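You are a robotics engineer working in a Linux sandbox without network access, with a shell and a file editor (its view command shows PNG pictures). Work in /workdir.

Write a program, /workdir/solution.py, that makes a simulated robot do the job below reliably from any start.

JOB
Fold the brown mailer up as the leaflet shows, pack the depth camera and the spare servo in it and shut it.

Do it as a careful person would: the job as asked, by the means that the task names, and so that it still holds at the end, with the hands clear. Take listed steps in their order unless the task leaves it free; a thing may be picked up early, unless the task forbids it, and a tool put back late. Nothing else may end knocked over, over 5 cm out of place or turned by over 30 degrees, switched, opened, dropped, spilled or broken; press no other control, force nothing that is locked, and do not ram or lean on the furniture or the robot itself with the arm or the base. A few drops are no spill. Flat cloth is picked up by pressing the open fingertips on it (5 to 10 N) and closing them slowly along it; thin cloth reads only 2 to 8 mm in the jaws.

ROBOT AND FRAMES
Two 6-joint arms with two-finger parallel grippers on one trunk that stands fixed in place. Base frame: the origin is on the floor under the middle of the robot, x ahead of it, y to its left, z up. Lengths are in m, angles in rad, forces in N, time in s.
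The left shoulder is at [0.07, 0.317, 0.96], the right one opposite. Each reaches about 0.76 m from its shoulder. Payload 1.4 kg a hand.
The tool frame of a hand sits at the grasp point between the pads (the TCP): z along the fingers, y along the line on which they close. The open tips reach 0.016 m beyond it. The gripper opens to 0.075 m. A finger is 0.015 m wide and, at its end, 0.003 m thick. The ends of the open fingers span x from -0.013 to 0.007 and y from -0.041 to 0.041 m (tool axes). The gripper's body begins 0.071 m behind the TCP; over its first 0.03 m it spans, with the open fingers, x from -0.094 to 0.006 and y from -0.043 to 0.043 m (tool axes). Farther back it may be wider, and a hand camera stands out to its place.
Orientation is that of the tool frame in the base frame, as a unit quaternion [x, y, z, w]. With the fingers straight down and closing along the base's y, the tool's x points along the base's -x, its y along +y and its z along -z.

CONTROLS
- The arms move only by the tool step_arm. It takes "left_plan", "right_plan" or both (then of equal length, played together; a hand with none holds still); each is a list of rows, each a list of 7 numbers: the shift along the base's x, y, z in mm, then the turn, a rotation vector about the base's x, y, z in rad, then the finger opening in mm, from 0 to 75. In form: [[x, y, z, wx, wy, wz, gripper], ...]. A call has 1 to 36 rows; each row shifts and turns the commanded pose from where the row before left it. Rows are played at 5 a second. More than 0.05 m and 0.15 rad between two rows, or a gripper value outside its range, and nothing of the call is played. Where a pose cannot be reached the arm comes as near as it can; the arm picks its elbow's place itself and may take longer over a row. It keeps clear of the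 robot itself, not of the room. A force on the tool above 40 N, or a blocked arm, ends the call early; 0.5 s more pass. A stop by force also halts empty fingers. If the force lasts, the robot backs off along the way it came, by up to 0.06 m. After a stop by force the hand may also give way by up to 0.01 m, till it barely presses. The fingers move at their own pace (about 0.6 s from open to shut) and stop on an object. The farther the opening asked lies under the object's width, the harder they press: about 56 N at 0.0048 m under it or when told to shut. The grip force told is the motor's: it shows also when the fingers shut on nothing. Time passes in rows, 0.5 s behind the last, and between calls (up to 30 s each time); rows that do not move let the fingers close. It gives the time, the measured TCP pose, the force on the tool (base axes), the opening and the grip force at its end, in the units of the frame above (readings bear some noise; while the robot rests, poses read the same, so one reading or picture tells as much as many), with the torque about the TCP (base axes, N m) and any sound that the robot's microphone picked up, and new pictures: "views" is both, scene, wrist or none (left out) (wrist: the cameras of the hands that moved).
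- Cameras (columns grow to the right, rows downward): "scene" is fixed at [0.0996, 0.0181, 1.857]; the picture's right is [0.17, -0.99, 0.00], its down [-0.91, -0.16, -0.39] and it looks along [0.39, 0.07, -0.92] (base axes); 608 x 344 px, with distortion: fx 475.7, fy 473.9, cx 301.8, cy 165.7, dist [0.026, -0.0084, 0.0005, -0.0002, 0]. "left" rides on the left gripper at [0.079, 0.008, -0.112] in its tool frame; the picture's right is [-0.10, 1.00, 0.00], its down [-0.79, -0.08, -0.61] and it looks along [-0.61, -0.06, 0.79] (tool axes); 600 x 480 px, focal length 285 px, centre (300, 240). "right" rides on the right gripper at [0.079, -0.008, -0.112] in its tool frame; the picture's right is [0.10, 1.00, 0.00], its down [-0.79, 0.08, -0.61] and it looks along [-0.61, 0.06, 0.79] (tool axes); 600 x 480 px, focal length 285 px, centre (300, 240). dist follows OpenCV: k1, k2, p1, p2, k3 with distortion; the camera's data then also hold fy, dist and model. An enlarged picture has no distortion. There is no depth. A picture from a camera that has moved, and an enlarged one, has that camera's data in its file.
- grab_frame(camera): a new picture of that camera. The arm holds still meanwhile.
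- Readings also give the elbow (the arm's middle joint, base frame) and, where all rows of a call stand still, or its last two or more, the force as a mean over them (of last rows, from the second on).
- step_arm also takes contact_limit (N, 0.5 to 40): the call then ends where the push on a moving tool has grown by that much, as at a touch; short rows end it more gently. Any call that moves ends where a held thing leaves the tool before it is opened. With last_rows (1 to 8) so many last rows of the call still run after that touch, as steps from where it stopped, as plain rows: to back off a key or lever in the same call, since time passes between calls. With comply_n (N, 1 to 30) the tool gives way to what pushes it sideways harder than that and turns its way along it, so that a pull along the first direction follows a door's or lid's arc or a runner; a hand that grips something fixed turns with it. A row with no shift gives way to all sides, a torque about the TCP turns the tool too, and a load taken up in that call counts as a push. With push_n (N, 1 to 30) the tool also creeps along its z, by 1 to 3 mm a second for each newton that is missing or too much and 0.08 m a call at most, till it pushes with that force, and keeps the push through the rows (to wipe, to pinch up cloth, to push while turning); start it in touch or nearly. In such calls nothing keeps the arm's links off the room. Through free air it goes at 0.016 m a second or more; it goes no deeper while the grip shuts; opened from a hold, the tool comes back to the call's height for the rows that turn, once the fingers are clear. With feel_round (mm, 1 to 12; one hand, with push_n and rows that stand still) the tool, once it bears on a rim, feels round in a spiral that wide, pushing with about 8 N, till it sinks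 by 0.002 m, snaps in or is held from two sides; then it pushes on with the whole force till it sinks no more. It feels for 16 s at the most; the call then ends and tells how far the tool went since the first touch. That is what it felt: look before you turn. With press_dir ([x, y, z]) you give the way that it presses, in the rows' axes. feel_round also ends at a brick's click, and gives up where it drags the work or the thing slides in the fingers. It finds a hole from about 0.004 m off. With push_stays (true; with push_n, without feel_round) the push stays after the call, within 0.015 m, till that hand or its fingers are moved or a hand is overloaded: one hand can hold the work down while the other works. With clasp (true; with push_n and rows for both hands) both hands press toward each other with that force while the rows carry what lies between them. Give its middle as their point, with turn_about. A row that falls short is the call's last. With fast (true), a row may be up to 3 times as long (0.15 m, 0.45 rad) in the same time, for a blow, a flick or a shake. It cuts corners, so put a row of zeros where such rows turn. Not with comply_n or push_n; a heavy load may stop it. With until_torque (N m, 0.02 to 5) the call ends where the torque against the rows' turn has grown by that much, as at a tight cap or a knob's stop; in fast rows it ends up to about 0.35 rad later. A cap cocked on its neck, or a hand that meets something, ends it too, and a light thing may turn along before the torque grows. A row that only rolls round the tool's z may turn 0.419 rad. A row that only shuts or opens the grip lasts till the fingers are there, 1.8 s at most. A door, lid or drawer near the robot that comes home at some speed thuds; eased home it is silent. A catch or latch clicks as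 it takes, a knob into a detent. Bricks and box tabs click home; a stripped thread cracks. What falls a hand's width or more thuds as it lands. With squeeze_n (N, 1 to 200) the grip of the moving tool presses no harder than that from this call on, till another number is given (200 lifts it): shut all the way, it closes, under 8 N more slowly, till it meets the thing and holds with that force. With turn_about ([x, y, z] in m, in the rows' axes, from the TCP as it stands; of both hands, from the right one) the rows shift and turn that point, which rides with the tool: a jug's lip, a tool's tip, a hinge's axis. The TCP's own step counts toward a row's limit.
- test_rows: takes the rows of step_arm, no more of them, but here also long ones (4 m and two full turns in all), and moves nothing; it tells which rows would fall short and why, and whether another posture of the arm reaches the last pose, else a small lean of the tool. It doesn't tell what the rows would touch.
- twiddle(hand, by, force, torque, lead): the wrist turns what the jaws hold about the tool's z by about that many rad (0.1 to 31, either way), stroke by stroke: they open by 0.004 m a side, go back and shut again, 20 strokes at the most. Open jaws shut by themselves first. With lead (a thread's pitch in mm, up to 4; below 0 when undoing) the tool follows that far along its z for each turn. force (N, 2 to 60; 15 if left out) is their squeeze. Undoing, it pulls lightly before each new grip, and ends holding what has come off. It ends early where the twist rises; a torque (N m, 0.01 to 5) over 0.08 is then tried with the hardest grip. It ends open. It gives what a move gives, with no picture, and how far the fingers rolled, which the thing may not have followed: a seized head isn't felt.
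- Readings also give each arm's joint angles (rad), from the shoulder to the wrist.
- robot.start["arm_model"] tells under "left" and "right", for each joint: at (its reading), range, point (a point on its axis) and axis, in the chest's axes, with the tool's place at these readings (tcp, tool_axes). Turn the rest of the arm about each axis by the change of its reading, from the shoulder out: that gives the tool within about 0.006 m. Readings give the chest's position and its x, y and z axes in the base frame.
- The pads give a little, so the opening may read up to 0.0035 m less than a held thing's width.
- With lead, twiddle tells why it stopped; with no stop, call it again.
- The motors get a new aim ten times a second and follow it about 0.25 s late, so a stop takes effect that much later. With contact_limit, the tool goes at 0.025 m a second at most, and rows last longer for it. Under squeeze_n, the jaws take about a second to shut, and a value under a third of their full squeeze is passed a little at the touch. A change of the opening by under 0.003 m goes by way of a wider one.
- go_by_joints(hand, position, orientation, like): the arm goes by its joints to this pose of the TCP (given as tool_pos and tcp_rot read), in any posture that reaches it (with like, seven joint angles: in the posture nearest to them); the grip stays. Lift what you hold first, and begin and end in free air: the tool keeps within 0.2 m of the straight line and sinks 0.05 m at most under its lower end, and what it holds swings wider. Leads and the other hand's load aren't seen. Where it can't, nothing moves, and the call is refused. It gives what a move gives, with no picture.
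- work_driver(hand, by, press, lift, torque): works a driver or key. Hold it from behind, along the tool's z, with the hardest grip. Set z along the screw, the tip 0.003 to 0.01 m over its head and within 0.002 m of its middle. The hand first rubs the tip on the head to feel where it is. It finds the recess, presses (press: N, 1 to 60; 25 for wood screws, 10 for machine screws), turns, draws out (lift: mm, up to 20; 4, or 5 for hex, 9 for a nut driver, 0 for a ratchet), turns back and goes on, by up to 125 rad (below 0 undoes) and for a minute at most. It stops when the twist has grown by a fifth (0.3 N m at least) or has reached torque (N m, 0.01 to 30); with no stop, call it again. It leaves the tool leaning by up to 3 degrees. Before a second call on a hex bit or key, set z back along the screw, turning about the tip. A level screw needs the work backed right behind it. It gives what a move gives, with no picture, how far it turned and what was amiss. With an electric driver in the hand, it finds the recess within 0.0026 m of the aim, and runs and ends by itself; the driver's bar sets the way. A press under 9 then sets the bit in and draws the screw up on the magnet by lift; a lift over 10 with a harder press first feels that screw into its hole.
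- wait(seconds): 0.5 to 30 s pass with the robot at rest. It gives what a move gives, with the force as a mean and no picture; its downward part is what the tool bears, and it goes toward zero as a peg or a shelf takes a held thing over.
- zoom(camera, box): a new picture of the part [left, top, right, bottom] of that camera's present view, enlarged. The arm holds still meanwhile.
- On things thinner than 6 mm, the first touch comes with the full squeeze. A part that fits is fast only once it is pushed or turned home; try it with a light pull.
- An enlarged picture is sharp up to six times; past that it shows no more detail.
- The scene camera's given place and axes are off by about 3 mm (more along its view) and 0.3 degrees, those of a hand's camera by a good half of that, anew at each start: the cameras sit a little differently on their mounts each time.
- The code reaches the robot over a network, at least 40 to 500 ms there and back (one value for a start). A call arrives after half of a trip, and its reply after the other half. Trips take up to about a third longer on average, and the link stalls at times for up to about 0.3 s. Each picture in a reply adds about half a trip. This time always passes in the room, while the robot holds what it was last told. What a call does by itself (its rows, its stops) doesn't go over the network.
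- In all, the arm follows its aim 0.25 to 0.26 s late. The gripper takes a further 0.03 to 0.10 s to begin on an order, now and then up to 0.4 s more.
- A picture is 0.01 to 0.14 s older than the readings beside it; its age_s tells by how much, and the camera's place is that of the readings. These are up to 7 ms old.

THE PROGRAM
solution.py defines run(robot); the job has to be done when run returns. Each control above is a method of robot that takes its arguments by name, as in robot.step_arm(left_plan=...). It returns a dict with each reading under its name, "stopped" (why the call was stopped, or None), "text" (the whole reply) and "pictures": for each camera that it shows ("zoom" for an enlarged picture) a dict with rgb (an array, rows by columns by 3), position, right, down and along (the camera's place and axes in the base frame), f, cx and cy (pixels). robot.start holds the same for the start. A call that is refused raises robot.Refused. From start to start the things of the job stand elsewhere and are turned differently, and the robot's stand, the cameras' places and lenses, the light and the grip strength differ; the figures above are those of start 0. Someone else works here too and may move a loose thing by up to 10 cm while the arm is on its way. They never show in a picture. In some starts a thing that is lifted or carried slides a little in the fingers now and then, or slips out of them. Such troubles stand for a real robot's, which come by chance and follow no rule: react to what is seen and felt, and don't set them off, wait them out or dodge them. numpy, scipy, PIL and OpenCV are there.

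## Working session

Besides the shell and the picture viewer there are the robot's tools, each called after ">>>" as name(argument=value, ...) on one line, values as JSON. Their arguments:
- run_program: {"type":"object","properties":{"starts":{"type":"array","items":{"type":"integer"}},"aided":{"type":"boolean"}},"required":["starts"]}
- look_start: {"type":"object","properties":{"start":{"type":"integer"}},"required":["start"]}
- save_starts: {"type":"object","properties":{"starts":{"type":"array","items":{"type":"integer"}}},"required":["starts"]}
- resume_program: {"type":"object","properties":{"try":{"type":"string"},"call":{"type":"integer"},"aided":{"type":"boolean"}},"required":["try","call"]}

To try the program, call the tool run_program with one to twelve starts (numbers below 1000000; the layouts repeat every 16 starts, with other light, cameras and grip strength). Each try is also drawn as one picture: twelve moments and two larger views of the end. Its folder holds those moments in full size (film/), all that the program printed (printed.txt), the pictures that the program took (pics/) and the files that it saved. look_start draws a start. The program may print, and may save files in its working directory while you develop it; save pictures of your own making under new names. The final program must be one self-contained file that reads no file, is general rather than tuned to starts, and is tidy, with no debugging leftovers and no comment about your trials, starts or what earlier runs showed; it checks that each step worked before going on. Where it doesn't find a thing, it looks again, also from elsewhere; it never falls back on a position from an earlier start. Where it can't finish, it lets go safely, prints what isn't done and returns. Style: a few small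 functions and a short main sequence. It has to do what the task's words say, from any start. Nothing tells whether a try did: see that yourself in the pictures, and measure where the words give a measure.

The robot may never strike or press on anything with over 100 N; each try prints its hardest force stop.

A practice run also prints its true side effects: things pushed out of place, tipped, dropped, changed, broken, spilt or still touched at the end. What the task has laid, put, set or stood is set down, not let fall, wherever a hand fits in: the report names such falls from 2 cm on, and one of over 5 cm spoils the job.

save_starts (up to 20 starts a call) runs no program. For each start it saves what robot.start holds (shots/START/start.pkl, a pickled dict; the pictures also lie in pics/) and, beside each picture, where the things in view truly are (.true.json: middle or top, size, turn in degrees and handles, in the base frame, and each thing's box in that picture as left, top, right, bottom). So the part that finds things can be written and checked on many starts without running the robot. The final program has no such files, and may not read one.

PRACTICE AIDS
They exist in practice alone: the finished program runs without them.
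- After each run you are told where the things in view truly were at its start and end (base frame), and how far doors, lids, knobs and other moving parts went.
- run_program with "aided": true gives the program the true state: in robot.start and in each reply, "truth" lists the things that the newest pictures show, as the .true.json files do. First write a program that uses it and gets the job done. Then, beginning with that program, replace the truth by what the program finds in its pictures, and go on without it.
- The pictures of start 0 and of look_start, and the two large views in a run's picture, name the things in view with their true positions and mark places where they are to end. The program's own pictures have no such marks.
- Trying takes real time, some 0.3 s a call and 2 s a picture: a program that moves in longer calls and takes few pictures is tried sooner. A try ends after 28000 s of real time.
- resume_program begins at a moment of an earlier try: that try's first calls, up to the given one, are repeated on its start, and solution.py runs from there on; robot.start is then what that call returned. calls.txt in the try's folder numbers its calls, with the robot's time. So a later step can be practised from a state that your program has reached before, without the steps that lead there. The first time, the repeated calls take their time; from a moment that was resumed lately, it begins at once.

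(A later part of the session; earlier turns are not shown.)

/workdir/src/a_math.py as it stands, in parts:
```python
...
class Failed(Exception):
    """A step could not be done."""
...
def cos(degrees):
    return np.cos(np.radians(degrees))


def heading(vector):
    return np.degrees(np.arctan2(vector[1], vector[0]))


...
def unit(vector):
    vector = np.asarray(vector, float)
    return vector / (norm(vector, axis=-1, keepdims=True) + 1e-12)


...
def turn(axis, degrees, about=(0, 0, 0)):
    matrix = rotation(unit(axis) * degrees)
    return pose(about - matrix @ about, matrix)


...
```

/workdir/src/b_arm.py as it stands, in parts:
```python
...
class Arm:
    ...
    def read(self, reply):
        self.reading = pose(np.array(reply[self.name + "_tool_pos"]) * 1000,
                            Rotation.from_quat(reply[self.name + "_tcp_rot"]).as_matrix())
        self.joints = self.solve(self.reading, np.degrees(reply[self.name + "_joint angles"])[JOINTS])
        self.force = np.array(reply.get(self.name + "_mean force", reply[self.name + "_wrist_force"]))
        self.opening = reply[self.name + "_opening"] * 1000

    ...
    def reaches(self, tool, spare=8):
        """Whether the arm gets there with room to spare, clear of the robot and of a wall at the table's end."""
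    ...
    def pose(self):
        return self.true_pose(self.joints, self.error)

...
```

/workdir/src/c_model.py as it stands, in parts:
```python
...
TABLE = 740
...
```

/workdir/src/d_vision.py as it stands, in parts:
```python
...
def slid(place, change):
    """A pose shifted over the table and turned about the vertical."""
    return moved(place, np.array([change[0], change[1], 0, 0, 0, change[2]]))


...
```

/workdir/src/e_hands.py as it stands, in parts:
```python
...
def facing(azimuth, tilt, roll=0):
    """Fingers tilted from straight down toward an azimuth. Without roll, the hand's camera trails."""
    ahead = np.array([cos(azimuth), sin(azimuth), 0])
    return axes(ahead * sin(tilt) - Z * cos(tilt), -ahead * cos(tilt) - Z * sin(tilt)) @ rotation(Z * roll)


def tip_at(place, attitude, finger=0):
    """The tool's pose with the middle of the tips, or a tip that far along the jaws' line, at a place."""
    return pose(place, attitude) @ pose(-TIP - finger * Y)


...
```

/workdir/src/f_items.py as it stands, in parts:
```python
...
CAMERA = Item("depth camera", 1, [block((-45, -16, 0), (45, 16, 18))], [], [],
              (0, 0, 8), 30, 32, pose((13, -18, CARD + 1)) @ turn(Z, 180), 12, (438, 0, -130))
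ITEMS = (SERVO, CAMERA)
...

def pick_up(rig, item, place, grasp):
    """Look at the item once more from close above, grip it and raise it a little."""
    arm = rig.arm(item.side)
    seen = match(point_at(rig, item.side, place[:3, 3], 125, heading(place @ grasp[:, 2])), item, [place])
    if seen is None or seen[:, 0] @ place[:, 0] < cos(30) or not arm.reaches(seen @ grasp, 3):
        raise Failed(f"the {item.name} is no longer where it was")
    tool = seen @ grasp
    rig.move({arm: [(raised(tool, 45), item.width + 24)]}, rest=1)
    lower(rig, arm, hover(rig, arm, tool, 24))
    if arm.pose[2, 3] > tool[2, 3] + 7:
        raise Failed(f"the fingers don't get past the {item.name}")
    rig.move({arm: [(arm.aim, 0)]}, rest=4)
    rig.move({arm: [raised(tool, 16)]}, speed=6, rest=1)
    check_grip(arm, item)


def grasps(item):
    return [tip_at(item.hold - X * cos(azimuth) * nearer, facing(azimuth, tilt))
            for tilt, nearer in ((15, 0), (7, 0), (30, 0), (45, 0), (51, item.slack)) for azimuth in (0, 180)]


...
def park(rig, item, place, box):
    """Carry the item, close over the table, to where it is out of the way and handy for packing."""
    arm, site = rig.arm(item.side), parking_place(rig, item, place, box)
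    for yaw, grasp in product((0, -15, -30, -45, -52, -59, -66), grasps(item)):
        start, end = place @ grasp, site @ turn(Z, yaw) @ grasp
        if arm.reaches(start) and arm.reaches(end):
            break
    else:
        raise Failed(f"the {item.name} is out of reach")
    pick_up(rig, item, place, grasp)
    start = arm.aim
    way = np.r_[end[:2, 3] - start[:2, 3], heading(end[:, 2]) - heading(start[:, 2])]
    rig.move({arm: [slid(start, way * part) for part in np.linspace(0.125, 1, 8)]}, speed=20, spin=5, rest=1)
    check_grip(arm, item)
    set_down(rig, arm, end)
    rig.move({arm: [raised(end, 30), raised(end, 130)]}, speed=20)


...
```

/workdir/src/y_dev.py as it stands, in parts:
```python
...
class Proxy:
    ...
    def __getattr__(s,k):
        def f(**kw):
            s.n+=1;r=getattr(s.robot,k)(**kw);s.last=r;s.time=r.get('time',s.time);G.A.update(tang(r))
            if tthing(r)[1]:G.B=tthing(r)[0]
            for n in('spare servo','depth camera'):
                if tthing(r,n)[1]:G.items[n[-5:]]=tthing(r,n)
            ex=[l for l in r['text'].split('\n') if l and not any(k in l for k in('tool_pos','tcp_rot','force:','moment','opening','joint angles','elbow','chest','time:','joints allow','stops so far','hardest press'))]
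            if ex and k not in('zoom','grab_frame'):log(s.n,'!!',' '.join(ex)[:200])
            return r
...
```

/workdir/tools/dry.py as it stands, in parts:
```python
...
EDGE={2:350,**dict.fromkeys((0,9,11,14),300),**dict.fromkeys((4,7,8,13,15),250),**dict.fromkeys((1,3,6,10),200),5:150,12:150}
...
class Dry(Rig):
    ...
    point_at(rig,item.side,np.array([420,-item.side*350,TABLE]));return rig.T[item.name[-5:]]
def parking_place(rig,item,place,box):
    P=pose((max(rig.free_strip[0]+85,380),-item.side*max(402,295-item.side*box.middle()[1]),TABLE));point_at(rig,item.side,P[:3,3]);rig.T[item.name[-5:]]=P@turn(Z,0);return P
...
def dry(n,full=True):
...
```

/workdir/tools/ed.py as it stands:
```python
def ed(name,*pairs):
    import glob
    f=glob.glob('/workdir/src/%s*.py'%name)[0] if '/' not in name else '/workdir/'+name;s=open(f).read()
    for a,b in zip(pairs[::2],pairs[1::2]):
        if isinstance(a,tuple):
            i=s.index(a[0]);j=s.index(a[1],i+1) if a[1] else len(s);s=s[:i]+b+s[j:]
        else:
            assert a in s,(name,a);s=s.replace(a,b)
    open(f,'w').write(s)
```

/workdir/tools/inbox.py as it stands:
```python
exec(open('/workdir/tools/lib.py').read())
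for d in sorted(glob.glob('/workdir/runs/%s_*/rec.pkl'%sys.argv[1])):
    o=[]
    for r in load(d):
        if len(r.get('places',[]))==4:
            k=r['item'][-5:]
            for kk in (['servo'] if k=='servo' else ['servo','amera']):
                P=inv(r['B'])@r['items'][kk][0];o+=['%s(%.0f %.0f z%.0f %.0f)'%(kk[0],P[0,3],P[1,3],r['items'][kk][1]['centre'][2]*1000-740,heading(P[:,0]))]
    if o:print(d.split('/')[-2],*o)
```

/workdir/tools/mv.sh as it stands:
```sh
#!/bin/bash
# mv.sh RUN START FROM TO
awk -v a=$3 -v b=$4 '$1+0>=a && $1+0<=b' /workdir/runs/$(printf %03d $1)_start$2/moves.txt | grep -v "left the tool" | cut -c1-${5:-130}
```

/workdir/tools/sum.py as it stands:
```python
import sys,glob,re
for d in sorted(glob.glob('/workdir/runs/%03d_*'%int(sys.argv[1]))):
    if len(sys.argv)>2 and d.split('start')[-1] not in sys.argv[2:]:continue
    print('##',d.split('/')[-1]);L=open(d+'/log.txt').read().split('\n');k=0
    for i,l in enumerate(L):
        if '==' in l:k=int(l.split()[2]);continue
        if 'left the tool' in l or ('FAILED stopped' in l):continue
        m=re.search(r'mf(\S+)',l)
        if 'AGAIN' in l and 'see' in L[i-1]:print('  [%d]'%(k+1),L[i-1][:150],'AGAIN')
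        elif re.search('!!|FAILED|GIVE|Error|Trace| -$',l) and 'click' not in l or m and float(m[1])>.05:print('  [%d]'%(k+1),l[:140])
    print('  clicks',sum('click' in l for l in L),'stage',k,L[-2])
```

```bash
cd /workdir; mkdir -p old/v3 && cp src/*.py old/v3/; python3 tools/sum.py 61 | cut -c1-150; tail -22 runs/061_start28/log.txt | cut -c1-140; python3 tools/inbox.py 061
```

```text
## 061_start22
  clicks 2 stage 17 end t=1258
## 061_start28
  [1] 61 FAILED the depth camera is out of reach
  [1] 74 FAILED the depth camera is out of reach
  [1] 87 FAILED the depth camera is out of reach
  [1] 100 FAILED the depth camera is out of reach
  [1] 113 FAILED the depth camera is out of reach
  [1] 116 GIVE UP at 1 make room for folding
  clicks 0 stage 0 end t=183
## 061_start36
  clicks 2 stage 17 end t=1308
## 061_start51
  [12] 323 FAILED the servo is no longer where it was
  clicks 2 stage 17 end t=1140
## 061_start53
  [1] 1 !! head pan, tilt: [-0.037, 1.058]
  [1] 2 !! head pan, tilt: [-0.037, 1.058]
  [1] 4 !! head pan, tilt: [-0.037, 1.058]
  [1] 6 !! head pan, tilt: [-0.037, 1.058]
  [1] 9 !! head pan, tilt: [-0.037, 1.058]
  [1] 12 !! head pan, tilt: [-0.037, 1.058]
  [1] 15 !! head pan, tilt: [-0.037, 1.058]
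  [1] 18 !! head pan, tilt: [-0.037, 1.058]
  [1] 21 !! head pan, tilt: [-0.037, 1.058]
  [1] 24 !! head pan, tilt: [-0.037, 1.058]
  [1] 27 !! head pan, tilt: [-0.037, 1.058]
  [1] 30 !! head pan, tilt: [-0.037, 1.058]
  [1] 32 !! head pan, tilt: [-0.037, 1.058]
  [1] 34 !! head pan, tilt: [-0.037, 1.058]
  [1] 36 !! head pan, tilt: [-0.037, 1.058]
  [1] 38 !! head pan, tilt: [-0.037, 1.058]
  [1] 39 !! head pan, tilt: [-0.037, 1.058]
  [1] 40 !! head pan, tilt: [-0.037, 1.058]
  [1] 41 !! head pan, tilt: [-0.037, 1.058]
  [1] 42 !! head pan, tilt: [-0.037, 1.058]
  [1] 43 !! head pan, tilt: [-0.037, 1.058]
  [1] 44 !! head pan, tilt: [-0.037, 1.058]
  [1] 45 !! head pan, tilt: [-0.037, 1.058]
  [1] 46 !! head pan, tilt: [-0.037, 1.058]
  [1] 47 !! head pan, tilt: [-0.037, 1.058]
  [1] 48 !! head pan, tilt: [-0.037, 1.058]
  [1] 49 !! head pan, tilt: [-0.037, 1.058]
  [1] 51 !! head pan, tilt: [-0.037, 1.058]
  [1] 53 !! head pan, tilt: [-0.037, 1.058]
  [1] 55 !! head pan, tilt: [-0.037, 1.058]
  [1] 57 !! head pan, tilt: [-0.037, 1.058]
  [1] 59 !! head pan, tilt: [-0.037, 1.058]
  [1] 61 !! head pan, tilt: [-0.037, 1.058]
  [1] 62 !! head pan, tilt: [-0.037, 1.058]
  [1] 63 !! head pan, tilt: [-0.037, 1.058]
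  [1] 64 !! head pan, tilt: [-0.037, 1.058]
  [1] 65 !! head pan, tilt: [-0.037, 1.058]
  [1] 66 !! head pan, tilt: [-0.037, 1.058]
  [1] 67 !! head pan, tilt: [-0.037, 1.058]
  [1] 68 !! head pan, tilt: [-0.037, 1.058]
  [1] 69 !! head pan, tilt: [-0.037, 1.058]
  [1] 70 !! head pan, tilt: [-0.037, 1.058]
  [1] 71 !! head pan, tilt: [-0.037, 1.058]
  [1] 73 !! head pan, tilt: [-0.037, 1.058]
  [1] 75 !! head pan, tilt: [-0.037, 1.058]
  [1] 78 !! head pan, tilt: [-0.037, 1.058]
  [1] 79 !! head pan, tilt: [-0.037, 1.058]
  [1] 80 !! head pan, tilt: [-0.037, 1.058]
  [1] 81 !! head pan, tilt: [-0.037, 1.058]
  [1] 82 !! head pan, tilt: [-0.037, 1.058]
  [1] 85 !! head pan, tilt: [-0.037, 1.058]
  [1] 86 !! head pan, tilt: [-0.037, 1.058]
  [1] 87 !! head pan, tilt: [-0.037, 1.058]
  [1] 88 !! head pan, tilt: [-0.037, 1.058]
  [1] 89 !! head pan, tilt: [-0.037, 1.058]
  [1] 92 !! head pan, tilt: [-0.037, 1.058]
  [1] 93 !! head pan, tilt: [-0.037, 1.058]
  [1] 94 !! head pan, tilt: [-0.037, 1.058]
  [1] 95 !! head pan, tilt: [-0.037, 1.058]
  [1] 96 !! head pan, tilt: [-0.037, 1.058]
  [1] 99 !! head pan, tilt: [-0.037, 1.058]
  [1] 100 !! head pan, tilt: [-0.037, 1.058]
  [1] 101 !! head pan, tilt: [-0.037, 1.058]
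  [1] 102 !! head pan, tilt: [-0.037, 1.058]
  [1] 103 !! head pan, tilt: [-0.037, 1.058]
  [1] 106 !! head pan, tilt: [-0.037, 1.058]
  [1] 109 !! head pan, tilt: [-0.037, 1.058]
  [1] 112 !! head pan, tilt: [-0.037, 1.058]
  [1] 115 !! head pan, tilt: [-0.037, 1.058]
  [1] 118 !! head pan, tilt: [-0.037, 1.058]
  [1] 121 !! head pan, tilt: [-0.037, 1.058]
  [1] 124 !! head pan, tilt: [-0.037, 1.058]
  [1] 127 !! head pan, tilt: [-0.037, 1.058]
  [1] 130 !! head pan, tilt: [-0.037, 1.058]
  [1] 133 !! head pan, tilt: [-0.037, 1.058]
  [2] 134 !! head pan, tilt: [-0.037, 1.058]
  [2] 135 !! head pan, tilt: [-0.037, 1.058]
  [2] 136 !! head pan, tilt: [-0.037, 1.058]
  [2] 137 !! head pan, tilt: [-0.037, 1.058]
  [2] 138 !! head pan, tilt: [-0.037, 1.058]
  [2] 139 !! head pan, tilt: [-0.037, 1.058]
  [2] 140 !! head pan, tilt: [-0.037, 1.058]
  [2] 141 !! head pan, tilt: [-0.037, 1.058]
  [2] 144 !! head pan, tilt: [-0.037, 1.058]
  [3] 145 !! head pan, tilt: [-0.037, 1.058]
  [3] 146 !! head pan, tilt: [-0.037, 1.058]
  [3] 147 !! head pan, tilt: [-0.037, 1.058]
  [3] 148 !! head pan, tilt: [-0.037, 1.058]
  [3] 149 !! head pan, tilt: [-0.037, 1.058]
  [3] 150 !! head pan, tilt: [-0.037, 1.058]
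  [3] 151 !! head pan, tilt: [-0.037, 1.058]
  [3] 152 !! head pan, tilt: [-0.037, 1.058]
  [3] 154  see (351 -85 -2) e(-5 -1 -0) mf0.01 flap=8/8 AGAIN
  [3] 155 !! head pan, tilt: [-0.037, 1.058]
  [3] 156 !! head pan, tilt: [-0.037, 1.058]
  [3] 157 !! head pan, tilt: [-0.037, 1.058]
  [3] 158 !! head pan, tilt: [-0.037, 1.058]
  [3] 159 !! head pan, tilt: [-0.037, 1.058]
  [3] 160 !! head pan, tilt: [-0.037, 1.058]
  [3] 161 !! head pan, tilt: [-0.037, 1.058]
  [3] 162 !! head pan, tilt: [-0.037, 1.058]
  [3] 165 !! head pan, tilt: [-0.037, 1.058]
  [4] 166 !! head pan, tilt: [-0.037, 1.058]
  [4] 167 !! head pan, tilt: [-0.037, 1.058]
  [4] 168 !! head pan, tilt: [-0.037, 1.058]
  [4] 169 !! head pan, tilt: [-0.037, 1.058]
  [4] 170 !! head pan, tilt: [-0.037, 1.058]
  [4] 171 !! head pan, tilt: [-0.037, 1.058]
  [4] 172 !! head pan, tilt: [-0.037, 1.058]
  [4] 173 !! head pan, tilt: [-0.037, 1.058]
  [4] 174 !! head pan, tilt: [-0.037, 1.058]
  [4] 175 !! head pan, tilt: [-0.037, 1.058]
  [4] 176 !! head pan, tilt: [-0.037, 1.058]
  [4] 177 !! head pan, tilt: [-0.037, 1.058]
  [4] 178 !! head pan, tilt: [-0.037, 1.058]
  [4] 179 !! head pan, tilt: [-0.037, 1.058]
  [4] 180 !! head pan, tilt: [-0.037, 1.058]
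  [4] 181 !! head pan, tilt: [-0.037, 1.058]
  [4] 184 !! head pan, tilt: [-0.037, 1.058]
  [5] 185 !! head pan, tilt: [-0.037, 1.058]
  [5] 186 !! head pan, tilt: [-0.037, 1.058]
  [5] 187 !! head pan, tilt: [-0.037, 1.058]
  [5] 188 !! head pan, tilt: [-0.037, 1.058]
  [5] 189 !! head pan, tilt: [-0.037, 1.058]
  [5] 190 !! head pan, tilt: [-0.037, 1.058]
  [5] 191 !! head pan, tilt: [-0.037, 1.058]
  [5] 192 !! head pan, tilt: [-0.037, 1.058]
  [5] 193 !! head pan, tilt: [-0.037, 1.058]
  [5] 194 !! head pan, tilt: [-0.037, 1.058]
  [5] 195 !! head pan, tilt: [-0.037, 1.058]
  [5] 196 !! head pan, tilt: [-0.037, 1.058]
  [5] 197 !! head pan, tilt: [-0.037, 1.058]
  [5] 200 !! head pan, tilt: [-0.037, 1.058]
  [6] 201 !! head pan, tilt: [-0.037, 1.058]
  [6] 202 !! head pan, tilt: [-0.037, 1.058]
  [6] 203 !! head pan, tilt: [-0.037, 1.058]
  [6] 204 !! head pan, tilt: [-0.037, 1.058]
  [6] 205 !! head pan, tilt: [-0.037, 1.058]
  [6] 206 !! head pan, tilt: [-0.037, 1.058]
  [6] 207 !! head pan, tilt: [-0.037, 1.058]
  [6] 208 !! head pan, tilt: [-0.037, 1.058]
  [6] 211 !! head pan, tilt: [-0.037, 1.058]
  [6] 212 !! head pan, tilt: [-0.037, 1.058]
  [6] 213 !! head pan, tilt: [-0.037, 1.058]
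  [6] 214 !! head pan, tilt: [-0.037, 1.058]
  [6] 215 !! head pan, tilt: [-0.037, 1.058]
  [6] 216 !! head pan, tilt: [-0.037, 1.058]
  [6] 217 !! head pan, tilt: [-0.037, 1.058]
  [6] 218 !! head pan, tilt: [-0.037, 1.058]
  [6] 219 !! head pan, tilt: [-0.037, 1.058]
  [6] 220 !! head pan, tilt: [-0.037, 1.058]
  [6] 221 !! head pan, tilt: [-0.037, 1.058]
  [6] 222 !! head pan, tilt: [-0.037, 1.058]
  [6] 223 !! head pan, tilt: [-0.037, 1.058]
  [6] 224 !! head pan, tilt: [-0.037, 1.058]
  [6] 225 !! head pan, tilt: [-0.037, 1.058]
  [6] 226 !! head pan, tilt: [-0.037, 1.058]
  [6] 227 !! head pan, tilt: [-0.037, 1.058]
  [6] 228 !! head pan, tilt: [-0.037, 1.058]
  [6] 229 !! head pan, tilt: [-0.037, 1.058]
  [6] 230 !! head pan, tilt: [-0.037, 1.058]
  [6] 231 !! head pan, tilt: [-0.037, 1.058]
  [6] 232 !! head pan, tilt: [-0.037, 1.058]
  [6] 233 !! head pan, tilt: [-0.037, 1.058]
  [6] 234 !! head pan, tilt: [-0.037, 1.058]
  [6] 235 !! head pan, tilt: [-0.037, 1.058]
  [6] 236 !! head pan, tilt: [-0.037, 1.058]
  [6] 237 !! head pan, tilt: [-0.037, 1.058]
  [6] 238 !! head pan, tilt: [-0.037, 1.058]
  [6] 239 !! head pan, tilt: [-0.037, 1.058]
  [6] 242 !! head pan, tilt: [-0.037, 1.058]
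  [7] 243 !! head pan, tilt: [-0.037, 1.058]
  [7] 244 !! head pan, tilt: [-0.037, 1.058]
  [7] 245 !! head pan, tilt: [-0.037, 1.058]
  [7] 246 !! head pan, tilt: [-0.037, 1.058]
  [7] 247 !! head pan, tilt: [-0.037, 1.058]
  [7] 248 !! head pan, tilt: [-0.037, 1.058]
  [7] 249 !! head pan, tilt: [-0.037, 1.058]
  [7] 250 !! head pan, tilt: [-0.037, 1.058]
  [7] 251 !! head pan, tilt: [-0.037, 1.058]
  [7] 252 !! head pan, tilt: [-0.037, 1.058]
  [7] 253 !! head pan, tilt: [-0.037, 1.058]
  [7] 254 !! head pan, tilt: [-0.037, 1.058]
  [7] 255 !! head pan, tilt: [-0.037, 1.058]
  [7] 256 !! head pan, tilt: [-0.037, 1.058]
  [7] 257 !! head pan, tilt: [-0.037, 1.058]
  [7] 258 !! head pan, tilt: [-0.037, 1.058]
  [7] 259 !! head pan, tilt: [-0.037, 1.058]
  [7] 260 !! head pan, tilt: [-0.037, 1.058]
  [7] 261 !! head pan, tilt: [-0.037, 1.058]
  [7] 262 !! head pan, tilt: [-0.037, 1.058]
  [7] 263 !! head pan, tilt: [-0.037, 1.058]
  [7] 264 !! head pan, tilt: [-0.037, 1.058]
  [7] 265 !! head pan, tilt: [-0.037, 1.058]
  [7] 266 !! head pan, tilt: [-0.037, 1.058]
  [7] 267 !! head pan, tilt: [-0.037, 1.058]
  [7] 268 !! head pan, tilt: [-0.037, 1.058]
  [7] 269 !! head pan, tilt: [-0.037, 1.058]
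  [7] 270 !! head pan, tilt: [-0.037, 1.058]
  [7] 271 !! head pan, tilt: [-0.037, 1.058]
  [7] 274 !! head pan, tilt: [-0.037, 1.058]
  [8] 275 !! head pan, tilt: [-0.037, 1.058]
  [8] 276 !! head pan, tilt: [-0.037, 1.058]
  [8] 277 !! head pan, tilt: [-0.037, 1.058]
  [8] 278 !! head pan, tilt: [-0.037, 1.058]
  [8] 279 !! head pan, tilt: [-0.037, 1.058]
  [8] 280 !! head pan, tilt: [-0.037, 1.058]
  [8] 281 !! head pan, tilt: [-0.037, 1.058]
  [8] 282 !! head pan, tilt: [-0.037, 1.058]
  [8] 283 !! head pan, tilt: [-0.037, 1.058]
  [8] 284 !! head pan, tilt: [-0.037, 1.058]
  [8] 285 !! head pan, tilt: [-0.037, 1.058]
  [8] 286 !! head pan, tilt: [-0.037, 1.058]
  [8] 287 !! head pan, tilt: [-0.037, 1.058]
  [8] 290 !! head pan, tilt: [-0.037, 1.058]
  [9] 291 !! head pan, tilt: [-0.037, 1.058]
  [9] 292 !! head pan, tilt: [-0.037, 1.058]
  [9] 293 !! head pan, tilt: [-0.037, 1.058]
  [9] 294 !! head pan, tilt: [-0.037, 1.058]
  [9] 295 !! head pan, tilt: [-0.037, 1.058]
  [9] 296 !! head pan, tilt: [-0.037, 1.058]
  [9] 297 !! head pan, tilt: [-0.037, 1.058]
  [9] 298 !! head pan, tilt: [-0.037, 1.058]
  [9] 299 !! head pan, tilt: [-0.037, 1.058]
  [9] 300 !! head pan, tilt: [-0.037, 1.058]
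  [9] 301 !! head pan, tilt: [-0.037, 1.058]
  [9] 302 !! head pan, tilt: [-0.037, 1.058]
  [9] 303 !! head pan, tilt: [-0.037, 1.058]
  [9] 306 !! head pan, tilt: [-0.037, 1.058]
  [10] 307 !! head pan, tilt: [-0.037, 1.058]
  [10] 308 !! head pan, tilt: [-0.037, 1.058]
  [10] 309 !! head pan, tilt: [-0.037, 1.058]
  [10] 310 !! head pan, tilt: [-0.037, 1.058]
  [10] 311 !! head pan, tilt: [-0.037, 1.058]
  [10] 312 !! head pan, tilt: [-0.037, 1.058]
  [10] 313 !! head pan, tilt: [-0.037, 1.058]
  [10] 314 !! head pan, tilt: [-0.037, 1.058]
  [10] 315 !! head pan, tilt: [-0.037, 1.058]
  [10] 316 !! head pan, tilt: [-0.037, 1.058]
  [10] 317 !! head pan, tilt: [-0.037, 1.058]
  [10] 319 !! head pan, tilt: [-0.037, 1.058]
  [10] 320 !! head pan, tilt: [-0.037, 1.058]
  [10] 321 !! head pan, tilt: [-0.037, 1.058]
  [10] 323 !! head pan, tilt: [-0.037, 1.058]
  [10] 324 !! head pan, tilt: [-0.037, 1.058]
  [10] 325 !! head pan, tilt: [-0.037, 1.058]
  [10] 326 !! head pan, tilt: [-0.037, 1.058]
  [10] 327 !! head pan, tilt: [-0.037, 1.058]
  [10] 329 !! head pan, tilt: [-0.037, 1.058]
  [10] 331 !! head pan, tilt: [-0.037, 1.058]
  [11] 332 !! head pan, tilt: [-0.037, 1.058]
  [11] 333 !! head pan, tilt: [-0.037, 1.058]
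  [11] 334 !! head pan, tilt: [-0.037, 1.058]
  [11] 335 !! head pan, tilt: [-0.037, 1.058]
  [11] 336 !! head pan, tilt: [-0.037, 1.058]
  [11] 337 !! head pan, tilt: [-0.037, 1.058]
  [11] 338 !! head pan, tilt: [-0.037, 1.058]
  [11] 339 !! head pan, tilt: [-0.037, 1.058]
  [11] 340 !! head pan, tilt: [-0.037, 1.058]
  [11] 341 !! head pan, tilt: [-0.037, 1.058]
  [11] 342 !! head pan, tilt: [-0.037, 1.058]
  [11] 344 !! head pan, tilt: [-0.037, 1.058]
  [11] 345 !! head pan, tilt: [-0.037, 1.058]
  [11] 346 !! head pan, tilt: [-0.037, 1.058]
  [11] 348 !! head pan, tilt: [-0.037, 1.058]
  [11] 349 !! head pan, tilt: [-0.037, 1.058]
  [11] 350 !! head pan, tilt: [-0.037, 1.058]
  [11] 351 !! head pan, tilt: [-0.037, 1.058]
  [11] 352 !! head pan, tilt: [-0.037, 1.058]
  [11] 353 !! head pan, tilt: [-0.037, 1.058]
  [11] 356 !! head pan, tilt: [-0.037, 1.058]
  [12] 357 !! head pan, tilt: [-0.037, 1.058]
  [12] 360 !! head pan, tilt: [-0.037, 1.058]
  [12] 362 !! head pan, tilt: [-0.037, 1.058]
  [12] 364 !! head pan, tilt: [-0.037, 1.058]
  [12] 366 !! head pan, tilt: [-0.037, 1.058]
  [12] 368 !! head pan, tilt: [-0.037, 1.058]
  [12] 369 !! head pan, tilt: [-0.037, 1.058]
  [12] 370 !! head pan, tilt: [-0.037, 1.058]
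  [12] 371 !! head pan, tilt: [-0.037, 1.058]
  [12] 372 !! head pan, tilt: [-0.037, 1.058]
  [12] 373 !! head pan, tilt: [-0.037, 1.058]
  [12] 374 !! head pan, tilt: [-0.037, 1.058]
  [12] 375 !! head pan, tilt: [-0.037, 1.058]
  [12] 376 !! head pan, tilt: [-0.037, 1.058]
  [12] 377 !! head pan, tilt: [-0.037, 1.058]
  [12] 378 !! head pan, tilt: [-0.037, 1.058]
  [12] 381 !! head pan, tilt: [-0.037, 1.058]
  [12] 383 !! head pan, tilt: [-0.037, 1.058]
  [12] 385 !! head pan, tilt: [-0.037, 1.058]
  [12] 387 !! head pan, tilt: [-0.037, 1.058]
  [12] 388 !! head pan, tilt: [-0.037, 1.058]
  [12] 389 !! head pan, tilt: [-0.037, 1.058]
  [12] 390 !! head pan, tilt: [-0.037, 1.058]
  [12] 391 !! head pan, tilt: [-0.037, 1.058]
  [12] 392 !! head pan, tilt: [-0.037, 1.058]
  [12] 393 !! head pan, tilt: [-0.037, 1.058]
  [12] 394 !! head pan, tilt: [-0.037, 1.058]
  [12] 395 !! head pan, tilt: [-0.037, 1.058]
  [12] 396 !! head pan, tilt: [-0.037, 1.058]
  [12] 397 !! head pan, tilt: [-0.037, 1.058]
  [12] 398 !! head pan, tilt: [-0.037, 1.058]
  [12] 399 !! head pan, tilt: [-0.037, 1.058]
  [12] 400 !! head pan, tilt: [-0.037, 1.058]
  [12] 403 !! head pan, tilt: [-0.037, 1.058]
  [12] 404 !! head pan, tilt: [-0.037, 1.058]
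  [12] 406 !! head pan, tilt: [-0.037, 1.058]
  [12] 407 !! head pan, tilt: [-0.037, 1.058]
  [13] 408 !! head pan, tilt: [-0.037, 1.058]
  [13] 411 !! head pan, tilt: [-0.037, 1.058]
  [13] 412 !! head pan, tilt: [-0.037, 1.058]
  [13] 413 !! head pan, tilt: [-0.037, 1.058]
  [13] 414 !! head pan, tilt: [-0.037, 1.058]
  [13] 415 !! head pan, tilt: [-0.037, 1.058]
  [13] 416 !! head pan, tilt: [-0.037, 1.058]
  [13] 417 !! head pan, tilt: [-0.037, 1.058]
  [13] 418 !! head pan, tilt: [-0.037, 1.058]
  [13] 421 !! head pan, tilt: [-0.037, 1.058]
  [13] 423 !! head pan, tilt: [-0.037, 1.058]
  [13] 425 !! head pan, tilt: [-0.037, 1.058]
  [13] 427 !! head pan, tilt: [-0.037, 1.058]
  [13] 428 !! head pan, tilt: [-0.037, 1.058]
  [13] 429 !! head pan, tilt: [-0.037, 1.058]
  [13] 430 !! head pan, tilt: [-0.037, 1.058]
  [13] 431 !! head pan, tilt: [-0.037, 1.058]
  [13] 432 !! head pan, tilt: [-0.037, 1.058]
  [13] 433 !! head pan, tilt: [-0.037, 1.058]
  [13] 434 !! head pan, tilt: [-0.037, 1.058]
  [13] 435 !! head pan, tilt: [-0.037, 1.058]
  [13] 436 !! head pan, tilt: [-0.037, 1.058]
  [13] 437 !! head pan, tilt: [-0.037, 1.058]
  [13] 438 !! head pan, tilt: [-0.037, 1.058]
  [13] 439 !! head pan, tilt: [-0.037, 1.058]
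  [13] 440 !! head pan, tilt: [-0.037, 1.058]
  [13] 443 !! head pan, tilt: [-0.037, 1.058]
  [13] 444 !! head pan, tilt: [-0.037, 1.058]
  [13] 446 !! head pan, tilt: [-0.037, 1.058]
  [13] 447 !! head pan, tilt: [-0.037, 1.058]
  [14] 448 !! head pan, tilt: [-0.037, 1.058]
  [14] 449 !! head pan, tilt: [-0.037, 1.058]
  [14] 450 !! head pan, tilt: [-0.037, 1.058]
  [14] 451 !! head pan, tilt: [-0.037, 1.058]
  [14] 452 !! head pan, tilt: [-0.037, 1.058]
  [14] 453 !! head pan, tilt: [-0.037, 1.058]
  [14] 454 !! head pan, tilt: [-0.037, 1.058]
  [14] 455 !! head pan, tilt: [-0.037, 1.058]
  [14] 456 !! head pan, tilt: [-0.037, 1.058]
  [14] 457 !! head pan, tilt: [-0.037, 1.058]
  [14] 458 !! head pan, tilt: [-0.037, 1.058]
  [14] 459 !! head pan, tilt: [-0.037, 1.058]
  [14] 460 !! head pan, tilt: [-0.037, 1.058]
  [14] 461 !! head pan, tilt: [-0.037, 1.058]
  [14] 462 !! head pan, tilt: [-0.037, 1.058]
  [14] 463 !! head pan, tilt: [-0.037, 1.058]
  [14] 464 !! head pan, tilt: [-0.037, 1.058]
  [14] 467 !! head pan, tilt: [-0.037, 1.058]
  [15] 468 !! head pan, tilt: [-0.037, 1.058]
  [15] 469 !! head pan, tilt: [-0.037, 1.058]
  [15] 470 !! head pan, tilt: [-0.037, 1.058]
  [15] 471 !! head pan, tilt: [-0.037, 1.058]
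  [15] 472 !! head pan, tilt: [-0.037, 1.058]
  [15] 473 !! head pan, tilt: [-0.037, 1.058]
  [15] 474 !! head pan, tilt: [-0.037, 1.058]
  [15] 475 !! head pan, tilt: [-0.037, 1.058]
  [15] 476 !! head pan, tilt: [-0.037, 1.058]
  [15] 477 !! head pan, tilt: [-0.037, 1.058]
  [15] 478 !! head pan, tilt: [-0.037, 1.058]
  [15] 479 !! head pan, tilt: [-0.037, 1.058]
  [15] 480 !! head pan, tilt: [-0.037, 1.058]
  [15] 481 !! head pan, tilt: [-0.037, 1.058]
  [15] 482 !! head pan, tilt: [-0.037, 1.058]
  [15] 483 !! head pan, tilt: [-0.037, 1.058]
  [15] 484 !! head pan, tilt: [-0.037, 1.058]
  [15] 487 !! head pan, tilt: [-0.037, 1.058]
  [16] 488 !! head pan, tilt: [-0.037, 1.058]
  [16] 489 !! head pan, tilt: [-0.037, 1.058]
  [16] 490 !! head pan, tilt: [-0.037, 1.058]
  [16] 491 !! head pan, tilt: [-0.037, 1.058]
  [16] 492 !! head pan, tilt: [-0.037, 1.058]
  [16] 493 !! head pan, tilt: [-0.037, 1.058]
  [16] 494 !! head pan, tilt: [-0.037, 1.058]
  [16] 495 !! head pan, tilt: [-0.037, 1.058]
  [16] 496 !! head pan, tilt: [-0.037, 1.058]
  [16] 497 !! head pan, tilt: [-0.037, 1.058]
  [16] 498 !! head pan, tilt: [-0.037, 1.058]
  [16] 499 !! head pan, tilt: [-0.037, 1.058]
  [16] 500 !! head pan, tilt: [-0.037, 1.058]
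  [16] 501 !! head pan, tilt: [-0.037, 1.058]
  [16] 502 !! head pan, tilt: [-0.037, 1.058]
  [16] 503 !! head pan, tilt: [-0.037, 1.058]
  [16] 504 !! head pan, tilt: [-0.037, 1.058]
  [16] 507 !! head pan, tilt: [-0.037, 1.058]
  [17] 508 !! head pan, tilt: [-0.037, 1.058]
  [17] 509 !! head pan, tilt: [-0.037, 1.058]
  [17] 510 !! head pan, tilt: [-0.037, 1.058]
  [17] 511 !! head pan, tilt: [-0.037, 1.058]
  [17] 512 !! head pan, tilt: [-0.037, 1.058]
  [17] 513 !! head pan, tilt: [-0.037, 1.058]
  [17] 514 !! head pan, tilt: [-0.037, 1.058]
  [17] 515 !! head pan, tilt: [-0.037, 1.058]
  [17] 516 !! head pan, tilt: [-0.037, 1.058]
  [17] 517 !! head pan, tilt: [-0.037, 1.058]
  [17] 518 !! head pan, tilt: [-0.037, 1.058]
  [17] 519 !! head pan, tilt: [-0.037, 1.058]
  [17] 520 !! head pan, tilt: [-0.037, 1.058]
  [17] 521 !! head pan, tilt: [-0.037, 1.058]
  [17] 522 !! head pan, tilt: [-0.037, 1.058]
  [17] 525 !! head pan, tilt: [-0.037, 1.058]
  clicks 2 stage 17 end t=1217
## 061_start57
  [2] 124  see (395 73 175) e(1 -3 -1) mf0.01 F=9/8 AGAIN
  [3] 152  see (395 84 177) e(1 -3 0) mf0.01 flap=8/9 AGAIN
  [14] 466  see (383 -42 -72) e(1 -3 -0) mf0.00 Lw=88/85 AGAIN
  clicks 2 stage 17 end t=1264
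## 061_start58
  clicks 2 stage 17 end t=1208
## 061_start61
  [3] 146  see (385 -81 -5) e(3 3 -0) mf0.01 flap=9/8 AGAIN
  clicks 2 stage 17 end t=1140
## 061_start62
  clicks 2 stage 17 end t=1284
## 061_start63
  clicks 2 stage 17 end t=1118
## 061_start64
  clicks 2 stage 17 end t=1282
## 061_start65
  [2] 128  see (392 -82 1) e(-7 -6 -1) mf0.01 F=8/8 AGAIN
  [3] 149  see (393 -78 2) e(-6 -5 -0) mf0.01 flap=9/8 AGAIN
  clicks 2 stage 17 end t=1266
31   servo (398 334 -31)e(-5 3 3)
33   servo (400 331 -34)e(-3 0 -0)
37   servo (399 331 -34)e(-4 0 -0)
49   servo (380 401 -0)e(-3 1 -0)
51   servo (378 402 1)e(-5 2 1)
57   depth camera (244 -291 -34)e(-6 4 0)
59   depth camera (246 -291 -34)e(-4 4 0)
61 FAILED the depth camera is out of reach
70   depth camera (245 -291 -34)e(-5 4 0)
72   depth camera (245 -291 -34)e(-5 4 0)
74 FAILED the depth camera is out of reach
83   depth camera (244 -293 -34)e(-6 2 0)
85   depth camera (245 -291 -34)e(-5 4 0)
87 FAILED the depth camera is out of reach
96   depth camera (244 -292 -35)e(-6 3 -1)
98   depth camera (245 -291 -34)e(-5 4 0)
100 FAILED the depth camera is out of reach
109   depth camera (243 -291 -35)e(-7 4 -1)
111   depth camera (245 -291 -33)e(-5 4 1)
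113 FAILED the depth camera is out of reach
116 GIVE UP at 1 make room for folding
end t=183
061_start22 s(-26 29 z13 92) s(-27 28 z13 90) a(13 -16 z12 0)
061_start36 s(-26 30 z13 91) s(-26 29 z13 90) a(15 -15 z12 0)
061_start51 s(-23 28 z13 87) s(-24 26 z13 86) a(15 -16 z12 1)
061_start53 s(-27 30 z13 90) s(-28 28 z13 88) a(13 -16 z12 1)
061_start57 s(-25 30 z13 90) s(-27 24 z13 90) a(17 -13 z12 -179)
061_start58 s(-26 31 z13 89) s(-26 29 z13 88) a(14 -19 z12 0)
061_start61 s(-27 30 z13 91) s(-28 27 z13 91) a(13 -15 z12 0)
061_start62 s(-28 29 z13 91) s(-28 27 z13 90) a(15 -17 z12 1)
061_start63 s(-27 29 z13 95) s(-28 28 z13 94) a(14 -16 z12 0)
061_start64 s(-26 30 z13 90) s(-26 29 z13 90) a(14 -17 z12 1)
061_start65 s(-25 30 z13 90) s(-27 26 z13 88) a(13 -16 z12 1)
```

View /workdir/runs/061_start57/film.png

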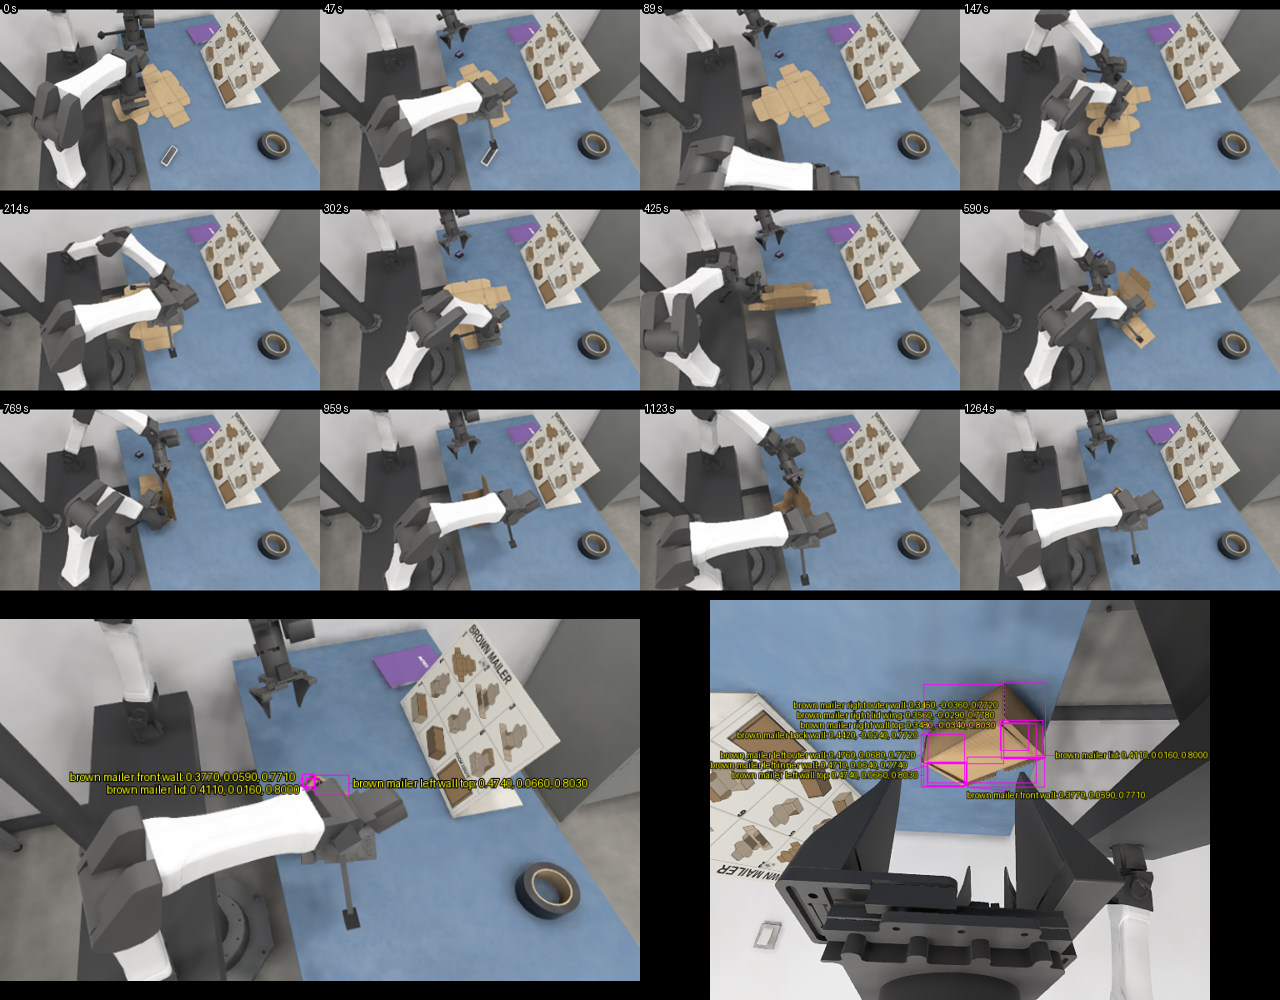

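```bash
cd /workdir && python3 - <<'E'
exec(open('tools/ed.py').read())
ed('y_dev',"'stops so far',","'stops so far','head pan',")
ed('f_items','(51, item.slack))','(51, item.slack), (-10, 0), (-25, 0))\n           ','heading(place @ grasp[:, 2])','heading(place @ -grasp[:, 0])','heading(end[:, 2]) - heading(start[:, 2])','heading(-end[:, 0]) - heading(-start[:, 0])')
E
sed -i '/head pan/d' runs/061_start53/log.txt runs/061_start53/moves.txt; grep -n "def grasps" -A4 src/f_items.py
cat > tools/p10.py <<'E'
__name__='x';exec(open('/workdir/tools/dry.py').read())
rng=np.random.default_rng(0)
for n in range(16):
    r=Dry(n);o=[]
    for it in ITEMS:
        arm=r.arm(it.side);site=pose((max(EDGE[n]+85,380),-it.side*402,TABLE));G=grasps(it)
        E=[(y,i) for y in(0,-15,-30,-45,-52,-59,-66) for i,g in enumerate(G) if arm.reaches(site@turn(Z,y)@g)];bad=[];N=0;first=None
        for k in range(40):
            P=slid(r.T[it.name[-5:]],(*(unit(rng.normal(size=2))*rng.uniform(50,100)*(k>0)),rng.uniform(-25,25)*(k>0)))
            if P[0,3]<EDGE[n]+40 or abs(P[1,3])>560:continue
            if it is CAMERA and P[:3,0]@(P[:3,3]-arm.points[0])<0:P=P@turn(Z,180)
            S=[arm.reaches(P@g) for g in G];ok=[(y,i) for y,i in E if S[i]];N+=1
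            if k==0:first=ok[:1]
            if not ok:bad.append('(%.0f %.0f %.0f)'%(P[0,3],P[1,3],heading(P[:,0])))
        o+=[it.name[0],first,'%d/%d'%(len(bad),N),*bad[:3]]
    print(n,*o)
E
python3 tools/p10.py
```

```text
92:def grasps(item):
93-    return [tip_at(item.hold - X * cos(azimuth) * nearer, facing(azimuth, tilt))
94-            for tilt, nearer in ((15, 0), (7, 0), (30, 0), (45, 0), (51, item.slack), (-10, 0), (-25, 0))
95-            for azimuth in (0, 180)]
96-
0 s [(-52, 3)] 1/26 (586 522 -90) d [(0, 0)] 0/40
1 s [(-52, 3)] 0/40 d [(0, 0)] 0/40
2 s [(-52, 3)] 0/28 d [(0, 6)] 9/40 (773 -357 8) (780 -338 -30) (787 -273 12)
3 s [(0, 0)] 0/40 d [(0, 0)] 0/40
4 s [(-52, 3)] 0/40 d [(0, 0)] 0/40
5 s [(0, 12)] 0/40 d [(0, 0)] 0/40
6 s [(-52, 3)] 5/40 (248 89 144) (260 105 162) (260 54 154) d [(0, 0)] 0/40
7 s [(-52, 3)] 0/32 d [(0, 0)] 0/29
8 s [(0, 0)] 0/40 d [(0, 0)] 4/40 (609 -312 -85) (588 -338 -93) (598 -302 89)
9 s [(0, 0)] 0/34 d [(0, 0)] 0/34
10 s [(-52, 3)] 0/40 d [(0, 0)] 0/40
11 s [(-52, 3)] 0/32 d [(0, 0)] 0/23
12 s [(0, 0)] 0/40 d [(0, 10)] 0/33
13 s [(0, 0)] 6/40 (581 342 90) (587 232 76) (598 273 96) d [(0, 4)] 3/40 (629 -98 -44) (690 -117 -49) (674 -149 -46)
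14 s [(0, 0)] 13/40 (596 259 92) (593 130 82) (592 202 80) d [(0, 0)] 0/40
15 s [(0, 0)] 0/39 d [(0, 0)] 0/40
```

```bash
cd /workdir && python3 - <<'E'
exec(open('tools/ed.py').read())
ed('f_items',('def grasps(item)','def parking_place'),'''def choose_grasp(arm, item, place, site):
    """The handiest grasp of the item within reach, and the tool's pose that sets it down at the site.

    As a last resort the jaws come askew, and turn the item as they shut.
    """
    for skew, tilts, yaw in product((0, 25, -25), ((15, 7, 30, 45, 51), (-10, -25)), (0, -15, -30, -45, -52, -59, -66)):
        for tilt, azimuth in product(tilts, (0, 180)):
            spot = item.hold - X * cos(azimuth) * item.slack * (tilt > 50)
            grasp, end = tip_at(spot, facing(azimuth + skew, tilt)), site @ turn(Z, yaw) @ tip_at(spot, facing(azimuth, tilt))
            if arm.reaches(place @ grasp) and arm.reaches(end):
                return grasp, end
    raise Failed(f"the {item.name} is out of reach")


''',('    arm, site = rig.arm(item.side), parking','    pick_up(rig, item, place, grasp)\n    start'),'''    arm = rig.arm(item.side)
    grasp, end = choose_grasp(arm, item, place, parking_place(rig, item, place, box))
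''','item.width + 24','item.width + 30','spot = item.hold','hold = item.hold','tip_at(spot, facing(azimuth','tip_at(hold, facing(azimuth')
E
cat > tools/p10.py <<'E'
__name__='x';exec(open('/workdir/tools/dry.py').read())
rng=np.random.default_rng(0)
for n in(0,2,6,8,12,13,14):
    r=Dry(n);o=[]
    for it in ITEMS:
        arm=r.arm(it.side);site=pose((max(EDGE[n]+85,380),-it.side*402,TABLE));bad=[];N=0
        for k in range(30):
            P=slid(r.T[it.name[-5:]],(*(unit(rng.normal(size=2))*rng.uniform(50,100)*(k>0)),rng.uniform(-25,25)*(k>0)))
            if P[0,3]<EDGE[n]+40 or abs(P[1,3])>560:continue
            if it is CAMERA and P[:3,0]@(P[:3,3]-arm.points[0])<0:P=P@turn(Z,180)
            N+=1
            try:choose_grasp(arm,it,P,site)
            except Failed:bad.append('(%.0f %.0f %.0f)'%(P[0,3],P[1,3],heading(P[:,0])))
        o+=[it.name[0],'%d/%d'%(len(bad),N),*bad[:3]]
    print(n,*o)
E
time python3 tools/p10.py; grep "servo\|FAIL" runs/061_start51/log.txt | head -12; for s in 57 65; do tools/mv.sh 61 $s 113 153 | grep -v "observe\|^.* _ " | cut -c1-110| head -24; done; sed -n 1,32p src/g_steps.py
```

```text
0 s 0/19 d 0/30
2 s 0/17 d 10/30 (782 -262 -26) (775 -360 6) (783 -326 19)
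6 s 0/30 d 0/30
8 s 0/30 d 0/30
12 s 0/30 d 0/28
13 s 0/30 d 0/30
14 s 0/30 d 0/30
30   servo (426 445 -37)e(-23 3 4)
32   servo (425 447 -40)e(-24 5 1)
317   servo (425 447 -42)e(-24 5 -1)
319   servo (423 446 -41)e(-26 4 -0)
323   servo (424 447 -43)e(-25 5 -2)
323 FAILED the servo is no longer where it was
332   servo (423 447 -37)e(-26 5 4)
334   servo (424 445 -43)e(-25 3 -2)
338   servo (424 447 -42)e(-25 5 -1)
353   servo (382 404 2)e(-25 4 2)
355   servo (381 404 -1)e(-26 4 -1)
357   servo (381 404 -2)e(-26 4 -2)
113  see (396 74 176) e(1 -4 0) mf0.01
114 == 1 lay the mailer out t=195
115 kink l(-22 -77 7)
116 kink l(-23 -78 0)
117 kink l(-23 -75 0)g68.6
118 kink l(-22 -78 -3)F(0 2 24)g66.8
119 kink l(-22 -68 13)F(0 -1 15)g45.4 F=8
120 kink l(-22 -76 24)
121 kink l(-24 -84 78) d(1 3 0)
124  see (395 73 175) e(1 -3 -1) mf0.01 F=9/8
124 AGAIN lift the front wall
125 kink l(-23 -78 6)
126 kink l(-25 -79 0)
127 kink l(-25 -77 0)g66.4
128 kink l(-23 -77 -2)F(-0 -4 22)g66.2
129 kink l(-23 -70 16)F(-3 1 18)g56.8 F=46
130 kink l(-23 -76 24) F=17
131 kink l(-21 -87 79) d(-0 4 -1)
134  see (394 69 175) e(0 -3 0) mf0.01 F=18/17
135 == 2 lift the front wall t=251
136 drag l(6 -34 12) r(-6 150 10)
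137 drag l(9 -37 1)F(3 -2 10) r(-2 152 1)F(-0 0 14)
138 drag l(14 -32 1)F(2 -7 11) r(-1 151 1)F(1 -8 14) d(-0 -19 2)
139 drag l(9 -26 59) r(-3 152 60)
114  see (392 -83 1) e(-8 -5 -0) mf0.01
117  see (392 -82 1) e(-8 -4 -0) mf0.02
118 == 1 lay the mailer out t=218
119 kink r(14 -85 9)
120 kink r(13 -87 -0)
121 kink r(13 -84 -0)g70.2
122 kink r(11 -88 -4)F(2 4 23)g67.4
123 kink r(13 -74 13)F(-0 -1 14)g44.4 d(-0 -3 0) F=8
124 kink r(11 -84 24)F(-4 -5 6) d(0 2 1)
125 kink r(12 -92 78) d(-1 3 0)
128  see (392 -82 1) e(-7 -6 -1) mf0.01 F=8/8
128 AGAIN lift the front wall
129 kink r(13 -86 7)
130 kink r(14 -88 0)
131 kink r(13 -85 -1)g66.7
132 kink r(12 -86 -3)F(1 -4 22)g66.2
133 kink r(12 -78 16)F(1 -1 18)g56.8 F=46
134 kink r(12 -83 24) F=19
135 kink r(11 -92 78) d(0 2 0)
138  see (392 -81 1) e(-7 -6 -1) mf0.01 F=20/19
139 == 2 lift the front wall t=276
140 kink l(-6 233 8)
141 kink l(-4 234 2)
142 kink l(-3 230 0)g62.8


# ---------------------------------------------------------------- folding

KINKS = {"front": ((-22, -44), -Y, 67.8), "flap": ((0, 203), Y, 63)}


def kink(rig, box, near, panel):
    """Pinch a flat panel from behind its crease to its edge and roll the hand, so that the edge stays off the table."""
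    spot, away, width = KINKS[panel]
    arm, attitude = rig.arm(near * away[1]), facing(180, 5)
    finger = -np.sign(attitude[:, 1] @ away)

    def at(height, roll, opening=width, force=0):
        pivot, offset = np.array([*spot, CARD + height]), finger * opening / 2
        tool = box.place(turn(np.cross(away, Z), roll, pivot) @ tip_at(pivot, attitude, offset), near)
        return arm.pushing(tool, -force * Z, near * offset)

    rig.move({arm: [(at(60, -2, 74), 74), at(5, -2, 74)]}, rest=2)
    rig.move({arm: [at(-2, -3, 74)]}, speed=3, rest=2)
    rig.move({arm: [(at(-2, -3), width - 1)]}, rest=4, squeeze_n=12)
    rig.move({arm: [at(-1, -3.5 + min(box.folds[panel] / 3, 2), force=16)]}, speed=3, rest=1)
    rig.move({arm: [(arm.aim, 45)] * 4 + [at(-1, roll, force=17) for roll in (-1, 1, 4, 8, 12, 16, 20, 25, 30, 35)]}, rest=2)
    rig.move({arm: [at(-1, 35, force=10), (at(-1, 35, force=5), 75)]}, rest=3)
    rig.move({arm: [at(0, 35, 70), at(10, 35, 70), at(70, 10, 75)]}, speed=15, squeeze_n=200)


def fold_back(rig, box, near, angle):
    holder, pusher = rig.arm(-near), rig.arm(near)
    hold, *way_out = [box.place(tip_at((0, y, z), facing(90, 47, -90)), near)
                      for y, z in ((-14, 4), (-24, 9), (-125, 40), (-185, 45))]
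    above, before, under = [box.place(tip_at((0, y, z), facing(270, 57, 90)), near)
real	1m38.145s
user	1m38.167s
sys	0m0.128s
```

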